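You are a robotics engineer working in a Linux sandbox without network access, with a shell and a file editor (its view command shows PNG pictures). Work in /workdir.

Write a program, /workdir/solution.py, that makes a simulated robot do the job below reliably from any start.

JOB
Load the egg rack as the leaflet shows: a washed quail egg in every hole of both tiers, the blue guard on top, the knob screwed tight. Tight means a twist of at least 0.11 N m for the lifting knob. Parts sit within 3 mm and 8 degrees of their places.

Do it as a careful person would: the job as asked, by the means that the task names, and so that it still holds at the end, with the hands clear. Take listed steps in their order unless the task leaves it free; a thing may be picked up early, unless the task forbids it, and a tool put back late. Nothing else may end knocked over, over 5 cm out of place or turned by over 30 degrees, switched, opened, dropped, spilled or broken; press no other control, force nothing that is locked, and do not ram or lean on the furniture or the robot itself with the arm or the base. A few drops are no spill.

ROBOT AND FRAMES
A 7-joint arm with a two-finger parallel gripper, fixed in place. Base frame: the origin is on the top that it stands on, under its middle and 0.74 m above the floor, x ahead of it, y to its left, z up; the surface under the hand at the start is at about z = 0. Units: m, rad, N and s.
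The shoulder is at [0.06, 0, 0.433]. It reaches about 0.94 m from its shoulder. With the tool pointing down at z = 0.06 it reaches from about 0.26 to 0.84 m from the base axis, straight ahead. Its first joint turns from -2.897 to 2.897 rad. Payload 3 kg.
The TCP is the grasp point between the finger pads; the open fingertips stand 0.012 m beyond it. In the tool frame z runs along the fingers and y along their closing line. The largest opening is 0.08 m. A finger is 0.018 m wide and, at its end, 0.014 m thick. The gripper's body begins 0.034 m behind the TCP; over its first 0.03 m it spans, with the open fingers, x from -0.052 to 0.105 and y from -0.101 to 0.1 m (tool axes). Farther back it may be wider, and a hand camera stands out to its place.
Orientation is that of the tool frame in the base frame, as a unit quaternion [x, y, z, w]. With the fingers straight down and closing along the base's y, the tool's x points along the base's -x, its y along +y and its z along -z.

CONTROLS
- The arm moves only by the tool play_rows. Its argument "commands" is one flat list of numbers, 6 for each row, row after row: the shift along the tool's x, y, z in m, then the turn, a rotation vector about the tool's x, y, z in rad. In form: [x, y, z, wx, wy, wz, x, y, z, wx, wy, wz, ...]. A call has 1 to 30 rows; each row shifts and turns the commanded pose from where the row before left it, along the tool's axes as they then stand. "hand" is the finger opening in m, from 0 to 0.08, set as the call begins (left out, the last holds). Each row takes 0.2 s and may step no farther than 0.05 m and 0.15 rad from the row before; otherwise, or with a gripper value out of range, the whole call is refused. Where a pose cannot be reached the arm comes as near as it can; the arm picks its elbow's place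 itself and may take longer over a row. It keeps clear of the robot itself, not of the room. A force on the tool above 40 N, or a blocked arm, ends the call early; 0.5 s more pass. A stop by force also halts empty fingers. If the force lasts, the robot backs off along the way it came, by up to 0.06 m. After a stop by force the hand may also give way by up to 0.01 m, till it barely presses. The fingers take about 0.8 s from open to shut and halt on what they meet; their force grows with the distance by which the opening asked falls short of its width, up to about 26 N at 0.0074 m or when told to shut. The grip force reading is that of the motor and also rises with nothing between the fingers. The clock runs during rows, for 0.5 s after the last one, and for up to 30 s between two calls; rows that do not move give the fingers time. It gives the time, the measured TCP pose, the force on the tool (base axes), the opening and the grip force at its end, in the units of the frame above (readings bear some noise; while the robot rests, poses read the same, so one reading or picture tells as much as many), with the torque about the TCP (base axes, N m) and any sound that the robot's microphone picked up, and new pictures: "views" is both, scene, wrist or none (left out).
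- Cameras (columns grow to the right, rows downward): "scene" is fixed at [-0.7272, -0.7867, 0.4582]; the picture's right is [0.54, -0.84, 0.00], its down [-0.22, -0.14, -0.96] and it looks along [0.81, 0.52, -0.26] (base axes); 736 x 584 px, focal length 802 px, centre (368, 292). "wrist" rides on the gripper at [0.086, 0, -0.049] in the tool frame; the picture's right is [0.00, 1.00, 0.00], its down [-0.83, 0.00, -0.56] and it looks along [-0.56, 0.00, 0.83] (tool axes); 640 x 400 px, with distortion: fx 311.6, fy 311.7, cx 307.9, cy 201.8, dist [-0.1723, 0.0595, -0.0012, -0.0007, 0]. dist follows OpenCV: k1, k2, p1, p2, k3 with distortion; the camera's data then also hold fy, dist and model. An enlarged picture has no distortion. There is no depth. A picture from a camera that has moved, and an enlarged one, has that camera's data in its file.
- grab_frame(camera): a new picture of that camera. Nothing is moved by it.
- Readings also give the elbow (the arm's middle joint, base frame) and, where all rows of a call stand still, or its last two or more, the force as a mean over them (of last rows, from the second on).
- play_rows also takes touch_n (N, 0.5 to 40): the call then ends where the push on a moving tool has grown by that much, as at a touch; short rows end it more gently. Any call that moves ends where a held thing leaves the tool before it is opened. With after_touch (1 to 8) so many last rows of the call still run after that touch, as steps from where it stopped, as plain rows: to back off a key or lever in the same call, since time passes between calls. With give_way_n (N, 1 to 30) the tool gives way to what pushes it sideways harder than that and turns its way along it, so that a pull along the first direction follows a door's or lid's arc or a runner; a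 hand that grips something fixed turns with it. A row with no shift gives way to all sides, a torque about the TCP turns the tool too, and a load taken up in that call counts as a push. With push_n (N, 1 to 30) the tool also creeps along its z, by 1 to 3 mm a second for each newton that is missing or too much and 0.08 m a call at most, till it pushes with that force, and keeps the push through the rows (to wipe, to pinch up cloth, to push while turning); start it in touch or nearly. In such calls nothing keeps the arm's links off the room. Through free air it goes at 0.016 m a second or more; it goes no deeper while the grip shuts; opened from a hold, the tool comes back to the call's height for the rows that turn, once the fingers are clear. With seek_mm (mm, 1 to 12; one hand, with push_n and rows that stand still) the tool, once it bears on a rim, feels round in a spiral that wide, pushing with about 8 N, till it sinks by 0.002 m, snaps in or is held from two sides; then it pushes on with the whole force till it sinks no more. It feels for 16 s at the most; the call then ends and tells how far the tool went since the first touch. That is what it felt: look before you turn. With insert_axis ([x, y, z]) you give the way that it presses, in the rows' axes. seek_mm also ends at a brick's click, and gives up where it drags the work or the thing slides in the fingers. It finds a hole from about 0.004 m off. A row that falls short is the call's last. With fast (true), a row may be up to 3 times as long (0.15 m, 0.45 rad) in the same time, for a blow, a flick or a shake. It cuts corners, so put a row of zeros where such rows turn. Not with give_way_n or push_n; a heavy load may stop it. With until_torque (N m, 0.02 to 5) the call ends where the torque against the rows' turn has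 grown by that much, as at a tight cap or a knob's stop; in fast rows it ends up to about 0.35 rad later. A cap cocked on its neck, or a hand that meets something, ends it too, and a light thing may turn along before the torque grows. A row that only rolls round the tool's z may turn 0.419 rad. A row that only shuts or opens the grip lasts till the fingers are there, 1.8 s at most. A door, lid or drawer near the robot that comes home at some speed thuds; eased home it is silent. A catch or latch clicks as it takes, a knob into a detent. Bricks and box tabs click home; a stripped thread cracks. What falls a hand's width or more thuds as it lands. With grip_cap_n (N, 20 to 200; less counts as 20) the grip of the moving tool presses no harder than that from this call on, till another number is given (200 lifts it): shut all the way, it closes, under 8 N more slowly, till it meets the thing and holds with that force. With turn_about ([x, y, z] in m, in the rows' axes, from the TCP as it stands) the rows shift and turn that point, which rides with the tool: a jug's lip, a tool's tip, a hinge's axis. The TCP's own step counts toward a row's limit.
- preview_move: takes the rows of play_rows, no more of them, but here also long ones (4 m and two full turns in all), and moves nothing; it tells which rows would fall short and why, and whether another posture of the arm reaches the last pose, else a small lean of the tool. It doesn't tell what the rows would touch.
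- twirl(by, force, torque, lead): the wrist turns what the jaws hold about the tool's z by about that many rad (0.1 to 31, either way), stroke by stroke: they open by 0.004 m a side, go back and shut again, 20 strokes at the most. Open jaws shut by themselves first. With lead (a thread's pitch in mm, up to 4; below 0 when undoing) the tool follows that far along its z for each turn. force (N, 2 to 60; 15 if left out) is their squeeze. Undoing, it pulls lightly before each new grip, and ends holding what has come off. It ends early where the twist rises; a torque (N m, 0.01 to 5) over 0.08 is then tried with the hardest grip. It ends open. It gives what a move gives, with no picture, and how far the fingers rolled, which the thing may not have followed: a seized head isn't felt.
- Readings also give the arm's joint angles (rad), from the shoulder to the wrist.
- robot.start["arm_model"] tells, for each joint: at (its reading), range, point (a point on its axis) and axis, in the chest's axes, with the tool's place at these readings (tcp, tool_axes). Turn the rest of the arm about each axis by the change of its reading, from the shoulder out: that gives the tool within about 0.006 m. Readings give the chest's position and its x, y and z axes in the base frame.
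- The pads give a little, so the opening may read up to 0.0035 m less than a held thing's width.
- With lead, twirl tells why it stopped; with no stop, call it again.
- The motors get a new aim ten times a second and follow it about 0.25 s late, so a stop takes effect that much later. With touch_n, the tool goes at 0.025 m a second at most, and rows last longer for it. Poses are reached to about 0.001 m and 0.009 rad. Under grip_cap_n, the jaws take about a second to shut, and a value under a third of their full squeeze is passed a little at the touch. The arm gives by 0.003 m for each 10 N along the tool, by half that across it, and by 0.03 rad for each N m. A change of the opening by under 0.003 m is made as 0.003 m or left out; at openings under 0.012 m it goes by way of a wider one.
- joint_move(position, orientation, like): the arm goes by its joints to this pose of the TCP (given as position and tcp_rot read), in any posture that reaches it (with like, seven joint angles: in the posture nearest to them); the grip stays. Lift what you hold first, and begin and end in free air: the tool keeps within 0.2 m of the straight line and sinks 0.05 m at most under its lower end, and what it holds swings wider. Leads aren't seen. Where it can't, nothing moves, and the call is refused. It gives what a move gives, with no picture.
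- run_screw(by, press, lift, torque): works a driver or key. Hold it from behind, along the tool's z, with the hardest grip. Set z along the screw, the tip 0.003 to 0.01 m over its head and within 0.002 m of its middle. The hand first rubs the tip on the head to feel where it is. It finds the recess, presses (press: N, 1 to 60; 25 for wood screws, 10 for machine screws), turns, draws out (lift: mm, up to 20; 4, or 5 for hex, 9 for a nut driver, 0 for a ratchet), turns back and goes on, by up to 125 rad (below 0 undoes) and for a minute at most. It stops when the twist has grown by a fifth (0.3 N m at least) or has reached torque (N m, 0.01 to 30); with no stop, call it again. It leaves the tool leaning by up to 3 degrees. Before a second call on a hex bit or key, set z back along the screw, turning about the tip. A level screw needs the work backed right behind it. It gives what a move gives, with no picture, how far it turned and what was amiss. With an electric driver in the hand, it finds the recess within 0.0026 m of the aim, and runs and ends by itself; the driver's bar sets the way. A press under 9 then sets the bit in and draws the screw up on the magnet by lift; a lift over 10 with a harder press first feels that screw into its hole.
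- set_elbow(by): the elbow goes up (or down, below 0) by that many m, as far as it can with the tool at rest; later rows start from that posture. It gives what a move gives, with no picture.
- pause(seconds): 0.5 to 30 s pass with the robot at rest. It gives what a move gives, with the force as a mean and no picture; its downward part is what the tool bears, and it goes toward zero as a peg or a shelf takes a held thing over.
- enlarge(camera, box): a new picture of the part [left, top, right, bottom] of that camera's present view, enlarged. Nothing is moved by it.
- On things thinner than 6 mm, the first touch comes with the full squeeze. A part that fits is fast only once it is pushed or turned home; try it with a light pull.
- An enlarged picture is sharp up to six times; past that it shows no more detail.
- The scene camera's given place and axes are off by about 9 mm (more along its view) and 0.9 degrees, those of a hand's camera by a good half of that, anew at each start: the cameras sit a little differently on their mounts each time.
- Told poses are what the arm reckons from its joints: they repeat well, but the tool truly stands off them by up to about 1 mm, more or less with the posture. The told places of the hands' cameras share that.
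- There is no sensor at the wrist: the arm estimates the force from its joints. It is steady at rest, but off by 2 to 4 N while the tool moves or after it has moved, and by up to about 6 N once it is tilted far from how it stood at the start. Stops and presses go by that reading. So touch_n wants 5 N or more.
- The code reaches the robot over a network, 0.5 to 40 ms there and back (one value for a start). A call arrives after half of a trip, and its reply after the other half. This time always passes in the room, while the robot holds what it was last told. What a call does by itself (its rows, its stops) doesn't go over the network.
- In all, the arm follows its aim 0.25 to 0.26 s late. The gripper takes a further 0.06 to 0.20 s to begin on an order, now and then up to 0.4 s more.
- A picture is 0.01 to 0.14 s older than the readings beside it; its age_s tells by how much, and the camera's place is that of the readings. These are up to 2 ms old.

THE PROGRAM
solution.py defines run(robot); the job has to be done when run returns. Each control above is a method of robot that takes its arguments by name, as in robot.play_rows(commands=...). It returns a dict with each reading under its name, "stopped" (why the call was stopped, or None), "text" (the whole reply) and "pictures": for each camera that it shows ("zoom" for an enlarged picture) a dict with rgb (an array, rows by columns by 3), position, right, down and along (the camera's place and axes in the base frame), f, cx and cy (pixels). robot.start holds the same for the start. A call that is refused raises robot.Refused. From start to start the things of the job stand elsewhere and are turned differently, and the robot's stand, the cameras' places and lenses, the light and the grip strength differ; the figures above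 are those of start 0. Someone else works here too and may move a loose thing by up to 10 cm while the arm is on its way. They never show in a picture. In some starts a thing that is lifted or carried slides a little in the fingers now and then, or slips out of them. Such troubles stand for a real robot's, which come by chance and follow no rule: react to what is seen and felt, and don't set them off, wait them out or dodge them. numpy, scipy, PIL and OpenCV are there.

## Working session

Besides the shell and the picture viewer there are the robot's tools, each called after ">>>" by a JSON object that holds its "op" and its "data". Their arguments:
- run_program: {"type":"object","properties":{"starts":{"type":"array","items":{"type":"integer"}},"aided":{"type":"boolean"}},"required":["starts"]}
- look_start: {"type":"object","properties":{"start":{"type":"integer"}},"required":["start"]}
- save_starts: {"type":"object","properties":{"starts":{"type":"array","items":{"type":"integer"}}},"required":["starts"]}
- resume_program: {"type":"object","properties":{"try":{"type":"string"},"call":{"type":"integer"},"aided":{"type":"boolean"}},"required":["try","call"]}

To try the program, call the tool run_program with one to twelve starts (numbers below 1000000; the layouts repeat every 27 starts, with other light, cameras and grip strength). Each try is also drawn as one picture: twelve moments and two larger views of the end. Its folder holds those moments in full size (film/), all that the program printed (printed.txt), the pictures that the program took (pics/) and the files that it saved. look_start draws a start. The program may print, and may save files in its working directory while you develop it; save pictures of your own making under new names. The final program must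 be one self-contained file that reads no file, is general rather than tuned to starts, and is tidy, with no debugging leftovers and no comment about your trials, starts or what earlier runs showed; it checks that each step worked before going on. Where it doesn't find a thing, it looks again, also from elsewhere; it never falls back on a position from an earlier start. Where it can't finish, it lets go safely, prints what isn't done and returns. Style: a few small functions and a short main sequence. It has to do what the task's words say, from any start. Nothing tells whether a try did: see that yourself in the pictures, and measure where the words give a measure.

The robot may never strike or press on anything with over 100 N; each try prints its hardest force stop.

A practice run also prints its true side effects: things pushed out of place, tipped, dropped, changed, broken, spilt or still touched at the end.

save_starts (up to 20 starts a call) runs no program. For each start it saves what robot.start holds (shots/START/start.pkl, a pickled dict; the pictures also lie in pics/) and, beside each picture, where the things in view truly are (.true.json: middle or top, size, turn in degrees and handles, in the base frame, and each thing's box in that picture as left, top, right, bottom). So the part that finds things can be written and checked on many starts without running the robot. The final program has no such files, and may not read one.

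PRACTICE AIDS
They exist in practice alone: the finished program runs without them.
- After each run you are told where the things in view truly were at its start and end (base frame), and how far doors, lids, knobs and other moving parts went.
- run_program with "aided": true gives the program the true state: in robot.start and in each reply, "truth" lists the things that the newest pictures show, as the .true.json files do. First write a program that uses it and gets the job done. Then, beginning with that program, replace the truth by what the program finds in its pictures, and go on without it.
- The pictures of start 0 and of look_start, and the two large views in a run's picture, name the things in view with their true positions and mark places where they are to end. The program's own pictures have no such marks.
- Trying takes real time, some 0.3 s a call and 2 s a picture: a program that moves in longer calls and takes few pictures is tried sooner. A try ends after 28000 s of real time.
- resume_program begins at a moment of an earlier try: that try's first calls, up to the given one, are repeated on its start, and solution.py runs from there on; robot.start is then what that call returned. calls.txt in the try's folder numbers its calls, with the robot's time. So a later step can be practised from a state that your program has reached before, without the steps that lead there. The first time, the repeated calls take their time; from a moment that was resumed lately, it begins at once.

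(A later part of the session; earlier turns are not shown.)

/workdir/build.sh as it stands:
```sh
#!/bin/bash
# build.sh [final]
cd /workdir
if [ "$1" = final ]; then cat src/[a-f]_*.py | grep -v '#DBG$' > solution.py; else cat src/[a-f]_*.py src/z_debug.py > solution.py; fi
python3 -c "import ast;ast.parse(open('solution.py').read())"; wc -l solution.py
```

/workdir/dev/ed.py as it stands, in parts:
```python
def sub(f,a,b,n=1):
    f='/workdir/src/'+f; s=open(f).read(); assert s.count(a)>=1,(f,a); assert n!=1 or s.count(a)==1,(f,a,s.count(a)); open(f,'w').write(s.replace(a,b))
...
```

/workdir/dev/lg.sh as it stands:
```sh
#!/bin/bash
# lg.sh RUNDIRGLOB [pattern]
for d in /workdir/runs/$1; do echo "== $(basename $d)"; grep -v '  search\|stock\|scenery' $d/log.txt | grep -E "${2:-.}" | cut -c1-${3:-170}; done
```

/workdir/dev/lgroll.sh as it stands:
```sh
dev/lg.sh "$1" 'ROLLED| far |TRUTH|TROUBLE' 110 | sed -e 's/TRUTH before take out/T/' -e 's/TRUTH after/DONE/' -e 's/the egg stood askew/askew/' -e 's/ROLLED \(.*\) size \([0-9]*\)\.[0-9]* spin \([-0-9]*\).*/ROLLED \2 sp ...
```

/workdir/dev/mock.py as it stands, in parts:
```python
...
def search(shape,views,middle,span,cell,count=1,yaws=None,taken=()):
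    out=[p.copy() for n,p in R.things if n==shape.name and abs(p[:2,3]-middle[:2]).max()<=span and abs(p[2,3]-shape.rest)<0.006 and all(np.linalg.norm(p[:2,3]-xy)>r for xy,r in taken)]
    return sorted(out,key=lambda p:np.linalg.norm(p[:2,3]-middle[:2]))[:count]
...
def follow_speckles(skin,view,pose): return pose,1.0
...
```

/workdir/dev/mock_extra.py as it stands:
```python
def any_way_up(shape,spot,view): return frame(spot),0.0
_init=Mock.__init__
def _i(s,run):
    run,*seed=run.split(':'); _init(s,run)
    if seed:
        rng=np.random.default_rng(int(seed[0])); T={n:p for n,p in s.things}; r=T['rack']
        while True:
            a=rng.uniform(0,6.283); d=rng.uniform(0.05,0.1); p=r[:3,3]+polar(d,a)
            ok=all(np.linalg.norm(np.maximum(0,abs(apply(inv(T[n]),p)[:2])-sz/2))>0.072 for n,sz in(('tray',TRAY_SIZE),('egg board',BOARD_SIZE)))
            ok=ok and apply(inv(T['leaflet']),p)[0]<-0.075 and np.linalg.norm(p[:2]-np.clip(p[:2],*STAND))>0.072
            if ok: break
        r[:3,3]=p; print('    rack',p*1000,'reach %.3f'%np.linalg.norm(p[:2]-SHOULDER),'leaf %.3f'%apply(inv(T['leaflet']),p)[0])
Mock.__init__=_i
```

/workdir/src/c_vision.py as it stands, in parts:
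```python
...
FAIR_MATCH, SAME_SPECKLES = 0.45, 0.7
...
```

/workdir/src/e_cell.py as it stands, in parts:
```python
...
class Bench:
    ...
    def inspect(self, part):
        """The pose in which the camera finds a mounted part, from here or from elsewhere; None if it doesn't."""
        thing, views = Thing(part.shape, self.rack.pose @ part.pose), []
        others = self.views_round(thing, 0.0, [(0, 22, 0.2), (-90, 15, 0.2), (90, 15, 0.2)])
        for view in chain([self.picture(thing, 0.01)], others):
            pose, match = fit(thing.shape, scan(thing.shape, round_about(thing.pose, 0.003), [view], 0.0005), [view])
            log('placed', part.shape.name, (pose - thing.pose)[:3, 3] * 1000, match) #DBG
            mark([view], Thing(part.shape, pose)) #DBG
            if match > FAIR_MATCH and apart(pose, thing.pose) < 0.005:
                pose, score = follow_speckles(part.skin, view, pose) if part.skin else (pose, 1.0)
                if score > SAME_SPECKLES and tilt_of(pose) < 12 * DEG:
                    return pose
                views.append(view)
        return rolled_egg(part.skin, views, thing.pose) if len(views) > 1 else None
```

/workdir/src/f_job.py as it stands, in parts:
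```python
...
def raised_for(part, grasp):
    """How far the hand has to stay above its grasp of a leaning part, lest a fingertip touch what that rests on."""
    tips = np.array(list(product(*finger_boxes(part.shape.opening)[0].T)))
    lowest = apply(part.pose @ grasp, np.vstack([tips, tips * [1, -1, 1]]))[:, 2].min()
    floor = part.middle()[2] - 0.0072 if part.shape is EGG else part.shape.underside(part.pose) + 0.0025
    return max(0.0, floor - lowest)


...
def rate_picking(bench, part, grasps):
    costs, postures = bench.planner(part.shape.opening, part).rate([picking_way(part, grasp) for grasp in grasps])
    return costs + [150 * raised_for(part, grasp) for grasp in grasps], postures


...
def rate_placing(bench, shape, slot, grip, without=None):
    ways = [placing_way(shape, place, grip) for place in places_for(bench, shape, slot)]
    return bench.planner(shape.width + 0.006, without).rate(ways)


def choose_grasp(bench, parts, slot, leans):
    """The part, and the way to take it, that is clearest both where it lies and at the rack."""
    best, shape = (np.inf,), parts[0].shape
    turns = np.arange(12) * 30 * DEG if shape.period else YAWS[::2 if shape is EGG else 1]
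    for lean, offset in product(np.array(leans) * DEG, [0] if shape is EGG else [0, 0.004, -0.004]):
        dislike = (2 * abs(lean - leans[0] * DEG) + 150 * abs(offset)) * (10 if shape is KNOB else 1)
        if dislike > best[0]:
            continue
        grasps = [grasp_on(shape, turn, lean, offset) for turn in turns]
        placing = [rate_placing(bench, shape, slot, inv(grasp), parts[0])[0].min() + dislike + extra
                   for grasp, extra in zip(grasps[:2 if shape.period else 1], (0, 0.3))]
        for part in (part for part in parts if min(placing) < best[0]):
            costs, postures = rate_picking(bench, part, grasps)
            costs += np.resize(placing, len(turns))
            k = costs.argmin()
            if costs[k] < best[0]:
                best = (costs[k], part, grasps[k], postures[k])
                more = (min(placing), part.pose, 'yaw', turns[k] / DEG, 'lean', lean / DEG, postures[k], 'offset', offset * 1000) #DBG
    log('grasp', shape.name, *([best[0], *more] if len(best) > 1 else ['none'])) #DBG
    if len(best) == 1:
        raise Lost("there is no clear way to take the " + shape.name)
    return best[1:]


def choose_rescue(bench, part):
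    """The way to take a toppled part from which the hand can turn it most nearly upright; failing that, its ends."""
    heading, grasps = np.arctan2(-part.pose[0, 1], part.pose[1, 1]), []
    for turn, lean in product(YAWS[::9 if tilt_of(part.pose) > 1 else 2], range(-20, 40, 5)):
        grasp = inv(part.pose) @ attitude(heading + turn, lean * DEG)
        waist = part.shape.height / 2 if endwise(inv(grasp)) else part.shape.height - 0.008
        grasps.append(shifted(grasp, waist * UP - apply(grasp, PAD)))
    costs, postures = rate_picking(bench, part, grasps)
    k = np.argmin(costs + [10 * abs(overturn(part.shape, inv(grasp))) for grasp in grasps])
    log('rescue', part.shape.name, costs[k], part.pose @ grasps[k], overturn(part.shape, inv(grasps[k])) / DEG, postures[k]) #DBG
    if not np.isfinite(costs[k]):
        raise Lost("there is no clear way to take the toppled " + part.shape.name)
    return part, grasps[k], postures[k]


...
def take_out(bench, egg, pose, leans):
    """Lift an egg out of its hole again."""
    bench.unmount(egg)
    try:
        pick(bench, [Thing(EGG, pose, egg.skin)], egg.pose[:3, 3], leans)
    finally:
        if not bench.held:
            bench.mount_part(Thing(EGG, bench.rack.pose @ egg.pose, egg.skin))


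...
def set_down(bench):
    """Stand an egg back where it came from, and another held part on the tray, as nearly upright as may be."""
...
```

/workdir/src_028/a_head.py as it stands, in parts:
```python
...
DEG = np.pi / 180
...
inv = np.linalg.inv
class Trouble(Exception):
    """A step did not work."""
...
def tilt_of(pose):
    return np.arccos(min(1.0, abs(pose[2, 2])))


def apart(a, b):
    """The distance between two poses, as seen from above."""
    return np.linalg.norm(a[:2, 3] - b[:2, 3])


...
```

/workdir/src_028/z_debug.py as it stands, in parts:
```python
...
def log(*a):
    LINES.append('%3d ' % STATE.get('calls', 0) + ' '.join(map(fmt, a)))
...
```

```bash
cd /workdir && python3 - <<'EOF'
import glob, re, collections
R = collections.defaultdict(list)
for f in sorted(glob.glob('runs/0[2-5]*/log.txt')):
    L = open(f).read().splitlines()
    for i, l in enumerate(L):
        if ' raised ' in l:
            name = next(re.search(r'(grasp|rescue) (\w+)', x)[2] for x in L[i::-1] if re.search(r'^ *\d+ (grasp|rescue) ', x))
            r = float(l.split()[-1]); miss = any('missed' in x or "get round" in x or 'left the tool' in x for x in L[i:i + 5])
            if r > 2: R[name].append('%.0f%s' % (r, '!' * miss))
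for k, v in R.items(): print(k, sorted(v, key=lambda x: float(x.strip('!'))))
EOF
```

```text
egg ['2', '2', '2', '2', '2', '2', '2', '3', '3', '3', '3', '3', '3', '3', '3', '3', '3', '3', '3', '4', '4', '4', '4', '4', '4', '4', '4', '4', '4', '4', '5', '5', '5', '6', '6', '6', '6', '6', '7', '7', '7', '8', '8', '8', '9!', '10!', '10', '11', '11!', '11!', '12!', '12!', '12!', '13!']
knob ['6', '6', '6', '6', '6', '6', '6']
spacer ['3', '3', '3', '3', '4', '4']
```

```bash
cd /workdir && python3 - <<'EOF'
exec(open('/workdir/dev/ed.py').read())
sub('f_job.py', '''    return costs + [150 * raised_for(part, grasp) for grasp in grasps], postures
''', '''    raised = np.array([raised_for(part, grasp) for grasp in grasps])
    return np.where(raised < 0.008, costs + 150 * raised, np.inf), postures
''')
sub('f_job.py', '''    """The part, and the way to take it, that is clearest both where it lies and at the rack."""
''', '''    """The part, and the way to take it, that is clearest where it lies and, if that can be had, at the rack."""
''')
sub('f_job.py', '''        placing = [rate_placing(bench, shape, slot, inv(grasp), parts[0])[0].min() + dislike + extra
''', '''        placing = [min(20, *rate_placing(bench, shape, slot, inv(grasp), parts[0])[0]) + dislike + extra
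''')
sub('f_job.py', '''    if not np.isfinite(costs[k]):
        raise Trouble("there is no clear way to put the "''', '''    if not np.isfinite(costs[k]):
        set_down(bench)
        raise Trouble("there is no clear way to put the "''')
sub('f_job.py', '''egg.pose[:3, 3], leans)
    finally''', '''egg.pose[:3, 3], (*leans, -10, -25))
    finally''')
sub('e_cell.py', '''                pose, score = follow_speckles(part.skin, view, pose) if part.skin else (pose, 1.0)
                if score > SAME_SPECKLES and tilt_of(pose) < 12 * DEG:
''', '''                pose, score = follow_speckles(part.skin, view, pose) if part.skin else (pose, 1.0)
                if not part.skin or score > SAME_SPECKLES and angle_between(pose, thing.pose) < 12 * DEG:
''')
sub('e_cell.py', '''                pose, score = follow_speckles(part.skin, view, pose) if part.skin else (pose, 1.0)
                if not part.skin or score > SAME_SPECKLES and angle_between(pose, thing.pose) < 12 * DEG:
''', '''                if not part.skin:
                    return pose
                pose, score = follow_speckles(part.skin, view, pose)
                if score > SAME_SPECKLES and angle_between(pose, thing.pose) < 12 * DEG:
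''')
sub('a_head.py', '''def apart(a, b):''', '''def angle_between(a, b):
    return Rotation.from_matrix(a[:3, :3].T @ b[:3, :3]).magnitude()


def apart(a, b):''')
EOF
grep -n "set_down" src/*.py; sed -n '/^def choose_grasp/,/^def choose_rescue/p' src/f_job.py | grep -v DBG; grep -h 'grasp ' runs/051*/log.txt | awk '{print $3, $4}' | sort -k2 -n | tail -3
```

```text
src/f_job.py:168:        set_down(bench)
src/f_job.py:179:            set_down(bench)
src/f_job.py:313:def set_down(bench):
src/f_job.py:386:        set_down(bench)
src/f_job.py:394:        set_down(bench)
src/f_job.py:469:        set_down(bench)
def choose_grasp(bench, parts, slot, leans):
    """The part, and the way to take it, that is clearest where it lies and, if that can be had, at the rack."""
    best, shape = (np.inf,), parts[0].shape
    turns = np.arange(12) * 30 * DEG if shape.period else YAWS[::2 if shape is EGG else 1]
    for lean, offset in product(np.array(leans) * DEG, [0] if shape is EGG else [0, 0.004, -0.004]):
        dislike = (2 * abs(lean - leans[0] * DEG) + 150 * abs(offset)) * (10 if shape is KNOB else 1)
        if dislike > best[0]:
            continue
        grasps = [grasp_on(shape, turn, lean, offset) for turn in turns]
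        placing = [min(20, *rate_placing(bench, shape, slot, inv(grasp), parts[0])[0]) + dislike + extra
                   for grasp, extra in zip(grasps[:2 if shape.period else 1], (0, 0.3))]
        for part in (part for part in parts if min(placing) < best[0]):
            costs, postures = rate_picking(bench, part, grasps)
            costs += np.resize(placing, len(turns))
            k = costs.argmin()
            if costs[k] < best[0]:
                best = (costs[k], part, grasps[k], postures[k])
    if len(best) == 1:
        raise Lost("there is no clear way to take the " + shape.name)
    return best[1:]


def choose_rescue(bench, part):
spacer 3.32
egg 3.41
egg 3.90
```

```bash
cd /workdir && ./build.sh && timeout 300 python3 dev/mock.py 021_start29 | tail -2; cat dev/harness3.py >> solution.py; rm -rf src_029; cp -r src src_029
```

```text
1741 solution.py
The rack is loaded and its knob is tight.
021_start29 calls 685 30s t0.8/45 e1.4/10 e1.4/20 e1.0/10 e0.9/10 e0.9/10 e1.5/10 s2.1/15 t0.5/45 e1.9/10 e1.9/20 e1.5/20 e1.5/10 e1.3/10 e2.4/20 g1.1/0 k0.8/0
```

>>> {"op": "run_program", "data": {"starts": [210,212,213,217,218,219], "aided": true}}

```text
start 210: the program ran to its end; ended at 638 s after 521 calls; force stops 0; side effects: none; picture: runs/055_start210/film.png
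truly, at the start (base frame, m): egg rack foot middle [0.327, 0.331, 0.067], turned 162.0 degrees; egg tier middle [0.256, 0.127, 0.027], turned -90.0 degrees; washed quail egg middle [0.214, 0.642, 0.03], turned -91.0 degrees; washed quail egg middle [0.213, 0.59, 0.03], turned -1.0 degrees; washed quail egg middle [0.212, 0.538, 0.03], turned 89.0 degrees; washed quail egg middle [0.211, 0.486, 0.03], turned 179.0 degrees; washed quail egg middle [0.266, 0.641, 0.03], turned -91.0 degrees; washed quail egg middle [0.265, 0.589, 0.03], turned -1.0 degrees; egg tier middle [0.256, -0.033, 0.027], turned -90.0 degrees; washed quail egg middle [0.264, 0.537, 0.03], turned 89.0 degrees; washed quail egg middle [0.263, 0.485, 0.03], turned 179.0 degrees; washed quail egg middle [0.318, 0.64, 0.03], turned -91.0 degrees; washed quail egg middle [0.317, 0.588, 0.03], turned -1.0 degrees; washed quail egg middle [0.316, 0.536, 0.03], turned 89.0 degrees; washed quail egg middle [0.315, 0.484, 0.03], turned 179.0 degrees; orange spacer middle [0.413, -0.012, 0.018], turned 109.0 degrees
truly, at the end (base frame, m): egg rack foot middle [0.327, 0.331, 0.067], turned 162.0 degrees; egg tier middle [0.327, 0.331, 0.041], turned -81.0 degrees; washed quail egg middle [0.214, 0.643, 0.03], turned -93.0 degrees; washed quail egg middle [0.213, 0.591, 0.03], turned -4.0 degrees; washed quail egg middle [0.291, 0.303, 0.036], turned 121.0 degrees; washed quail egg middle [0.334, 0.286, 0.036], turned 28.0 degrees; washed quail egg middle [0.266, 0.642, 0.03], turned -92.0 degrees; washed quail egg middle [0.265, 0.59, 0.03], turned -3.0 degrees; egg tier middle [0.256, -0.033, 0.027], turned -90.0 degrees; washed quail egg middle [0.284, 0.348, 0.036], turned 58.0 degrees; washed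 quail egg middle [0.37, 0.315, 0.036], turned 60.0 degrees; washed quail egg middle [0.318, 0.641, 0.03], turned -93.0 degrees; washed quail egg middle [0.317, 0.589, 0.03], turned -3.0 degrees; washed quail egg middle [0.316, 0.537, 0.03], turned 87.0 degrees; washed quail egg middle [0.315, 0.485, 0.03], turned 178.0 degrees; orange spacer middle [0.413, -0.012, 0.018], turned 109.0 degrees
0.024 [(25, 0, [2]), (35, 0, [1]), (45, 0, [1]), (60, 0, [1])]
mounted 5 real 432 s, cpu 73 s

start 212: the program ran to its end; ended at 571 s after 488 calls; force stops 0; side effects: none; picture: runs/055_start212/film.png
truly, at the start (base frame, m): egg rack foot middle [0.457, -0.075, 0.067], turned 24.0 degrees; egg tier middle [0.568, -0.251, 0.027], turned -47.0 degrees; washed quail egg middle [0.202, 0.1, 0.03], turned -45.0 degrees; washed quail egg middle [0.239, 0.064, 0.03], turned 45.0 degrees; washed quail egg middle [0.276, 0.027, 0.03], turned 135.0 degrees; washed quail egg middle [0.312, -0.01, 0.03], turned -135.0 degrees; washed quail egg middle [0.239, 0.137, 0.03], turned -45.0 degrees; washed quail egg middle [0.276, 0.101, 0.03], turned 45.0 degrees; egg tier middle [0.677, -0.369, 0.027], turned -47.0 degrees; washed quail egg middle [0.312, 0.064, 0.03], turned 135.0 degrees; washed quail egg middle [0.349, 0.027, 0.03], turned -135.0 degrees; washed quail egg middle [0.276, 0.174, 0.03], turned -45.0 degrees; washed quail egg middle [0.313, 0.137, 0.03], turned 45.0 degrees; washed quail egg middle [0.349, 0.1, 0.03], turned 135.0 degrees; washed quail egg middle [0.386, 0.064, 0.03], turned -135.0 degrees; orange spacer middle [0.764, -0.22, 0.018], turned 69.0 degrees
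truly, at the end (base frame, m): egg rack foot middle [0.457, -0.075, 0.067], turned 24.0 degrees; egg tier middle [0.458, -0.075, 0.041], turned 31.0 degrees; washed quail egg middle [0.202, 0.101, 0.03], turned -45.0 degrees; washed quail egg middle [0.239, 0.064, 0.03], turned 45.0 degrees; washed quail egg middle [0.276, 0.027, 0.03], turned 135.0 degrees; washed quail egg middle [0.313, -0.01, 0.03], turned -135.0 degrees; washed quail egg middle [0.239, 0.137, 0.03], turned -45.0 degrees; washed quail egg middle [0.276, 0.101, 0.03], turned 45.0 degrees; egg tier middle [0.677, -0.369, 0.027], turned -47.0 degrees; washed quail egg middle [0.417, -0.053, 0.036], turned -117.0 degrees; washed quail egg middle [0.349, 0.027, 0.03], turned -135.0 degrees; washed quail egg middle [0.276, 0.174, 0.03], turned -45.0 degrees; washed quail egg middle [0.42, -0.097, 0.037], turned -106.0 degrees; washed quail egg middle [0.349, 0.101, 0.03], turned 135.0 degrees; washed quail egg middle [0.386, 0.064, 0.03], turned -135.0 degrees; orange spacer middle [0.764, -0.22, 0.018], turned 69.0 degrees
FAILED 35 there is no clear way to take the egg
0.024 [(25, 0, [1])]
mounted 3 real 398 s, cpu 88 s

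start 213: the program ran to its end; ended at 833 s after 720 calls; force stops 0; side effects: none; picture: runs/055_start213/film.png
truly, at the start (base frame, m): egg rack foot middle [0.302, 0.219, 0.067], turned 96.0 degrees; egg tier middle [0.246, 0.03, 0.027], turned -87.0 degrees; washed quail egg middle [0.214, 0.528, 0.03], turned -90.0 degrees; washed quail egg middle [0.214, 0.476, 0.03], turned 0.0 degrees; washed quail egg middle [0.214, 0.424, 0.03], turned 90.0 degrees; washed quail egg middle [0.214, 0.372, 0.03], turned 180.0 degrees; washed quail egg middle [0.266, 0.528, 0.03], turned -90.0 degrees; washed quail egg middle [0.266, 0.476, 0.03], turned 0.0 degrees; egg tier middle [0.255, -0.13, 0.027], turned -87.0 degrees; washed quail egg middle [0.266, 0.424, 0.03], turned 90.0 degrees; washed quail egg middle [0.266, 0.372, 0.03], turned 180.0 degrees; washed quail egg middle [0.318, 0.528, 0.03], turned -90.0 degrees; washed quail egg middle [0.318, 0.476, 0.03], turned 0.0 degrees; washed quail egg middle [0.318, 0.424, 0.03], turned 90.0 degrees; washed quail egg middle [0.318, 0.372, 0.03], turned 180.0 degrees; orange spacer middle [0.371, -0.148, 0.018], turned 180.0 degrees
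truly, at the end (base frame, m): egg rack foot middle [0.302, 0.219, 0.067], turned 96.0 degrees; egg tier middle [0.301, 0.218, 0.09], turned -82.0 degrees; washed quail egg middle [0.308, 0.173, 0.085], turned 56.0 degrees; washed quail egg middle [0.259, 0.236, 0.085], turned 68.0 degrees; washed quail egg middle [0.214, 0.423, 0.03], turned 89.0 degrees; washed quail egg middle [0.214, 0.371, 0.03], turned 178.0 degrees; washed quail egg middle [0.265, 0.191, 0.085], turned 169.0 degrees; washed quail egg middle [0.344, 0.201, 0.084], turned -42.0 degrees; egg tier middle [0.302, 0.218, 0.041], turned -25.0 degrees; washed quail egg middle [0.266, 0.423, 0.03], turned 89.0 degrees; washed quail egg middle [0.266, 0.371, 0.03], turned 180.0 degrees; washed quail egg middle [0.318, 0.527, 0.03], turned -91.0 degrees; washed quail egg middle [0.319, 0.475, 0.03], turned -1.0 degrees; washed quail egg middle [0.318, 0.423, 0.03], turned 89.0 degrees; washed quail egg middle [0.318, 0.371, 0.03], turned 180.0 degrees; orange spacer middle [0.302, 0.219, 0.065], turned -21.0 degrees
0.073 [(25, 0, [3]), (35, 0, [3]), (45, 0, [2]), (60, 0, [2])]
mounted 7 real 573 s, cpu 94 s

start 217: the program ran to its end; ended at 775 s after 643 calls; force stops 0; side effects: none; picture: runs/055_start217/film.png
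truly, at the start (base frame, m): egg rack foot middle [0.35, 0.132, 0.067], turned -82.0 degrees; egg tier middle [0.221, -0.054, 0.027], turned -89.0 degrees; washed quail egg middle [0.214, 0.428, 0.03], turned -90.0 degrees; washed quail egg middle [0.214, 0.376, 0.03], turned 0.0 degrees; washed quail egg middle [0.214, 0.324, 0.03], turned 90.0 degrees; washed quail egg middle [0.214, 0.272, 0.03], turned 180.0 degrees; washed quail egg middle [0.266, 0.428, 0.03], turned -90.0 degrees; washed quail egg middle [0.266, 0.376, 0.03], turned 0.0 degrees; egg tier middle [0.223, -0.214, 0.027], turned -89.0 degrees; washed quail egg middle [0.266, 0.324, 0.03], turned 90.0 degrees; washed quail egg middle [0.266, 0.272, 0.03], turned 180.0 degrees; washed quail egg middle [0.318, 0.428, 0.03], turned -90.0 degrees; washed quail egg middle [0.318, 0.376, 0.03], turned 0.0 degrees; washed quail egg middle [0.318, 0.324, 0.03], turned 90.0 degrees; washed quail egg middle [0.318, 0.272, 0.03], turned 180.0 degrees; orange spacer middle [0.407, -0.135, 0.018], turned -89.0 degrees
truly, at the end (base frame, m): egg rack foot middle [0.35, 0.132, 0.067], turned -82.0 degrees; egg tier middle [0.35, 0.132, 0.041], turned -145.0 degrees; washed quail egg middle [0.309, 0.151, 0.036], turned -41.0 degrees; washed quail egg middle [0.392, 0.113, 0.036], turned -131.0 degrees; washed quail egg middle [0.214, 0.325, 0.03], turned 50.0 degrees; washed quail egg middle [0.214, 0.272, 0.03], turned 177.0 degrees; washed quail egg middle [0.355, 0.086, 0.036], turned -165.0 degrees; washed quail egg middle [0.267, 0.376, 0.03], turned -2.0 degrees; egg tier middle [0.243, -0.193, 0.027], turned -89.0 degrees; washed quail egg middle [0.266, 0.324, 0.03], turned 88.0 degrees; washed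 quail egg middle [0.313, 0.106, 0.035], turned 71.0 degrees; washed quail egg middle [0.319, 0.428, 0.03], turned -94.0 degrees; washed quail egg middle [0.319, 0.376, 0.03], turned -3.0 degrees; washed quail egg middle [0.318, 0.324, 0.03], turned 87.0 degrees; washed quail egg middle [0.318, 0.272, 0.03], turned 177.0 degrees; orange spacer middle [0.407, -0.135, 0.018], turned -89.0 degrees
0.024 [(25, 0, [2]), (35, 0, [1]), (45, 0, [1]), (60, 0, [2])]
mounted 5 real 496 s, cpu 83 s

start 218: the program ran to its end; ended at 618 s after 505 calls; force stops 0; side effects: none; picture: runs/055_start218/film.png
truly, at the start (base frame, m): egg rack foot middle [0.329, 0.126, 0.067], turned 177.0 degrees; egg tier middle [0.245, -0.043, 0.027], turned -90.0 degrees; washed quail egg middle [0.214, 0.428, 0.03], turned -90.0 degrees; washed quail egg middle [0.214, 0.376, 0.03], turned 0.0 degrees; washed quail egg middle [0.214, 0.324, 0.03], turned 90.0 degrees; washed quail egg middle [0.214, 0.272, 0.03], turned 180.0 degrees; washed quail egg middle [0.266, 0.428, 0.03], turned -90.0 degrees; washed quail egg middle [0.266, 0.376, 0.03], turned 0.0 degrees; egg tier middle [0.245, -0.203, 0.027], turned -90.0 degrees; washed quail egg middle [0.266, 0.324, 0.03], turned 90.0 degrees; washed quail egg middle [0.266, 0.272, 0.03], turned 180.0 degrees; washed quail egg middle [0.318, 0.428, 0.03], turned -90.0 degrees; washed quail egg middle [0.318, 0.376, 0.03], turned 0.0 degrees; washed quail egg middle [0.318, 0.324, 0.03], turned 90.0 degrees; washed quail egg middle [0.318, 0.272, 0.03], turned 180.0 degrees; orange spacer middle [0.412, -0.16, 0.018], turned -165.0 degrees
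truly, at the end (base frame, m): egg rack foot middle [0.364, 0.125, 0.067], turned 178.0 degrees; egg tier middle [0.245, -0.043, 0.027], turned -90.0 degrees; washed quail egg middle [0.338, 0.087, 0.036], turned 128.0 degrees; washed quail egg middle [0.345, 0.164, 0.037], turned -32.0 degrees; washed quail egg middle [0.214, 0.324, 0.03], turned 89.0 degrees; washed quail egg middle [0.214, 0.272, 0.03], turned 178.0 degrees; washed quail egg middle [0.318, 0.128, 0.036], turned -140.0 degrees; washed quail egg middle [0.267, 0.376, 0.03], turned -2.0 degrees; egg tier middle [0.364, 0.125, 0.041], turned -4.0 degrees; washed quail egg middle [0.266, 0.324, 0.03], turned 89.0 degrees; washed quail egg middle [0.266, 0.272, 0.03], turned 179.0 degrees; washed quail egg middle [0.319, 0.427, 0.03], turned -91.0 degrees; washed quail egg middle [0.319, 0.375, 0.03], turned -1.0 degrees; washed quail egg middle [0.318, 0.324, 0.03], turned 89.0 degrees; washed quail egg middle [0.318, 0.271, 0.03], turned 179.0 degrees; blue egg guard middle [0.38, -0.043, 0.018], turned -90.0 degrees
FAILED 45 there is no clear way to take the egg
0.024 [(25, 0, [2]), (35, 0, [2])]
mounted 4 real 427 s, cpu 92 s

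start 219: the program ran to its end; ended at 485 s after 407 calls; force stops 0; side effects: none; picture: runs/055_start219/film.png
truly, at the start (base frame, m): egg rack foot middle [0.463, 0.278, 0.067], turned -88.0 degrees; egg tier middle [0.641, 0.237, 0.027], turned 2.0 degrees; washed quail egg middle [0.165, 0.215, 0.03], turned 0.0 degrees; washed quail egg middle [0.217, 0.215, 0.03], turned 90.0 degrees; washed quail egg middle [0.268, 0.216, 0.03], turned -180.0 degrees; washed quail egg middle [0.321, 0.216, 0.03], turned -90.0 degrees; washed quail egg middle [0.165, 0.267, 0.03], turned 0.0 degrees; washed quail egg middle [0.216, 0.267, 0.03], turned 90.0 degrees; egg tier middle [0.801, 0.243, 0.027], turned 2.0 degrees; washed quail egg middle [0.268, 0.268, 0.03], turned 180.0 degrees; washed quail egg middle [0.32, 0.268, 0.03], turned -90.0 degrees; washed quail egg middle [0.164, 0.319, 0.03], turned 0.0 degrees; washed quail egg middle [0.216, 0.319, 0.03], turned 90.0 degrees; washed quail egg middle [0.268, 0.32, 0.03], turned 180.0 degrees; washed quail egg middle [0.32, 0.32, 0.03], turned -90.0 degrees; orange spacer middle [0.733, 0.377, 0.018], turned 102.0 degrees
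truly, at the end (base frame, m): egg rack foot middle [0.463, 0.278, 0.067], turned -88.0 degrees; egg tier middle [0.463, 0.279, 0.041], turned 31.0 degrees; washed quail egg middle [0.165, 0.215, 0.03], turned 0.0 degrees; washed quail egg middle [0.217, 0.216, 0.03], turned 90.0 degrees; washed quail egg middle [0.268, 0.216, 0.03], turned 180.0 degrees; washed quail egg middle [0.423, 0.301, 0.036], turned -2.0 degrees; washed quail egg middle [0.164, 0.267, 0.03], turned 0.0 degrees; washed quail egg middle [0.216, 0.268, 0.03], turned 90.0 degrees; egg tier middle [0.801, 0.243, 0.027], turned 2.0 degrees; washed quail egg middle [0.268, 0.268, 0.03], turned 180.0 degrees; washed quail egg middle [0.463, 0.233, 0.036], turned 16.0 degrees; washed quail egg middle [0.164, 0.319, 0.03], turned -1.0 degrees; washed quail egg middle [0.216, 0.32, 0.03], turned 90.0 degrees; washed quail egg middle [0.502, 0.256, 0.036], turned 121.0 degrees; washed quail egg middle [0.423, 0.255, 0.036], turned 15.0 degrees; orange spacer middle [0.733, 0.377, 0.018], turned 102.0 degrees
0.024 [(25, 0, [3]), (35, 0, [2]), (45, 0, [2]), (60, 0, [5])]
mounted 5 real 330 s, cpu 55 s
```

```bash
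cd /workdir && bash dev/lgroll.sh '055_*'
```

```text
== 055_start210 | 
130 ROLLED 25 spin -1 | 172   far 0.80 4 t18.5) | 173 T [20] ~t19.5) | 207 DONE (25, 0, [2]) | 
230 ROLLED 35 spin -21 | 249   far 0.79 4 t20.5) | 250 T [19] ~t20.7) | 283 DONE (35, 0, [1]) | 
307 ROLLED 45 spin 28 | 324   far 0.81 4 t51.2) | 325 T [48] ~t48.1) | 325 !no clear way to take the egg | 344   far 0.78 4 t47.5) | 345 T [48] ~t48.3) | 345 !no clear way to take the egg | 363   far 0.81 4 t50.0) | 364 T [48] ~t46.9) | 424 DONE (45, 0, [1]) | 440 !no clear way to put the egg on | 
467 ROLLED 55 spin 21 | 484   far 0.79 4 t60.6) | 485 T [57] ~t56.5) | 521 DONE (60, 0, [1]) | 
== 055_start212 | 
114 ROLLED 25 spin 7 | 132   far 0.82 4 t21.4) | 133 T [17] ~t17.0) | 168 T [3] ~t4.1) | 204 DONE (25, 0, [1]) | 
227 ROLLED 35 spin -22 | 273   far 0.83 4 t40.7) | 274 T [38] ~t36.6) | 274 !no clear way to take the egg | 297   far 0.85 4 t41.1) | 298 T [38] ~t37.4) | 298 !no clear way to take the egg | 318   far 0.81 4 t41.0) | 319 T [38] ~t37.3) | 319 !no clear way to take the egg | 340   far 0.82 4 t41.2) | 341 T [38] ~t37.0) | 341 !no clear way to take the egg | 365   far 0.82 4 t40.6) | 366 T [38] ~t37.3) | 366 !no clear way to take the egg | 389   far 0.84 4 t39.8) | 390 T [38] ~t37.1) | 390 !no clear way to take the egg | 413   far 0.85 4 t39.8) | 414 T [38] ~t37.0) | 414 !no clear way to take the egg | 437   far 0.82 4 t40.7) | 438 T [38] ~t36.9) | 438 !no clear way to take the egg | 461   far 0.82 4 t41.3) | 462 T [38] ~t37.3) | 462 !no clear way to take the egg | 484   far 0.82 4 t39.0) | 485 T [38] ~t37.1) | 485 !no clear way to take the egg | 
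== 055_start213 | 
181 ROLLED 25 spin -11 | 198   far 0.68 4 t23.2) | 199 T [26] ~t24.7) | 236 DONE (25, 0, [3]) | 
258 ROLLED 35 spin 6 | 304   far 0.80 4 t46.0) | 305 T [44] ~t32.4) | 349   far 0.77 4 t37.9) | 350 T [36] ~t20.5) | 393   far 0.78 4 t30.3) | 394 T [28] ~t30.3) | 444 DONE (35, 0, [3]) | 
466 ROLLED 45 spin 23 | 483   far 0.57 3 t42.1) | 512   far 0.78 4 t51.2) | 513 T [48] ~t47.0) | 541 T [6] ~t6.0) | 574 DONE (45, 0, [2]) | 
596 ROLLED 60 spin -10 | 642   far 0.74 4 t72.6) | 643 T [67] ~t72.6) | 686   far 0.78 4 t7.4) | 687 T [6] ~t6.0) | 720 DONE (60, 0, [2]) | 
== 055_start217 |  77 !fingers don't get round the tier | 
145 ROLLED 25 spin -29 | 163   far 0.38 3 t73.5) | 191   far 0.76 4 t33.5) | 192 T [31] ~t30.9) | 232 DONE (25, 0, [2]) | 
255 ROLLED 35 spin 15 | 272   far 0.79 4 t36.8) | 273 T [36] ~t35.4) | 308 DONE (35, 0, [1]) | 325 !no clear way to put the egg on | 
351 ROLLED 41 spin 29 | 397   far 0.75 4 t42.3) | 398 T [39] ~t38.0) | 433 DONE (45, 0, [1]) | 450 !no clear way to put the egg on | 470 !no clear way to put the egg on | 490 !no clear way to put the egg on | 
516 ROLLED 48 spin 5 | 530   far 0.75 4 t57.6) | 531 T [53] ~t54.0) | 536 !egg lies another way than was thought | 559   far 0.74 4 t57.7) | 560 T [53] ~t57.7) | 560 !no clear way to take the egg | 580   far 0.71 4 t54.8) | 581 T [53] ~t54.8) | 643 DONE (60, 0, [2]) | 
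== 055_start218 | 
137 ROLLED 25 spin -24 | 157   far 0.72 4 t34.9) | 158 T [26] ~t25.1) | 197 DONE (25, 0, [2]) | 
221 ROLLED 35 spin -22 | 238   far 0.78 4 t36.0) | 239 T [34] ~t33.5) | 277 DONE (35, 0, [2]) | 294 !no clear way to put the egg on | 
320 ROLLED 41 spin -18 | 332   far 0.78 4 t45.0) | 333 T [45] ~t45.1) | 333 !no clear way to take the egg | 351   far 0.83 3 t47.5) | 352 T [45] ~t44.8) | 352 !no clear way to take the egg | 373   far 0.77 4 t47.1) | 374 T [45] ~t44.4) | 374 !no clear way to take the egg | 396   far 0.74 4 t45.5) | 397 T [45] ~t45.3) | 397 !no clear way to take the egg | 420   far 0.82 4 t47.1) | 421 T [45] ~t44.6) | 421 !no clear way to take the egg | 441   far 0.76 4 t47.7) | 442 T [45] ~t45.1) | 442 !no clear way to take the egg | 463   far 0.80 4 t47.0) | 464 T [45] ~t45.2) | 464 !no clear way to take the egg | 482   far 0.70 4 t41.1) | 483 T [45] ~t45.2) | 483 !no clear way to take the egg | 501   far 0.75 4 t37.7) | 502 T [45] ~t45.1) | 502 !no clear way to take the egg | 
== 055_start219 |  89 !tier does not come to rest in its place | 
129 ROLLED 25 spin -18 | 146   far 0.64 4 t22.7) | 147 T [20] ~t20.1) | 181 DONE (25, 0, [3]) | 
204 ROLLED 35 spin -9 | 221   far 0.76 4 t34.7) | 222 T [33] ~t32.7) | 256 DONE (35, 0, [2]) | 
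280 ROLLED 45 spin -2 | 297   far 0.66 4 t41.5) | 298 T [40] ~t39.9) | 332 DONE (45, 0, [2]) | 
355 ROLLED 60 spin -5 | 372   far 0.72 4 t71.9) | 373 T [65] ~t63.3) | 407 DONE (60, 0, [5]) | 
```

```bash
cd /workdir && ./build.sh final && python3 dev/lint.py; wc solution.py; cat build.sh
```

```text
1653 solution.py
unused local pads_outline eye 246
unused local outline_scores score 560
 1653 10259 83898 solution.py
#!/bin/bash
# build.sh [final]
cd /workdir
if [ "$1" = final ]; then cat src/[a-f]_*.py | grep -v '#DBG$' > solution.py; else cat src/[a-f]_*.py src/z_debug.py > solution.py; fi
python3 -c "import ast;ast.parse(open('solution.py').read())"; wc -l solution.py
```

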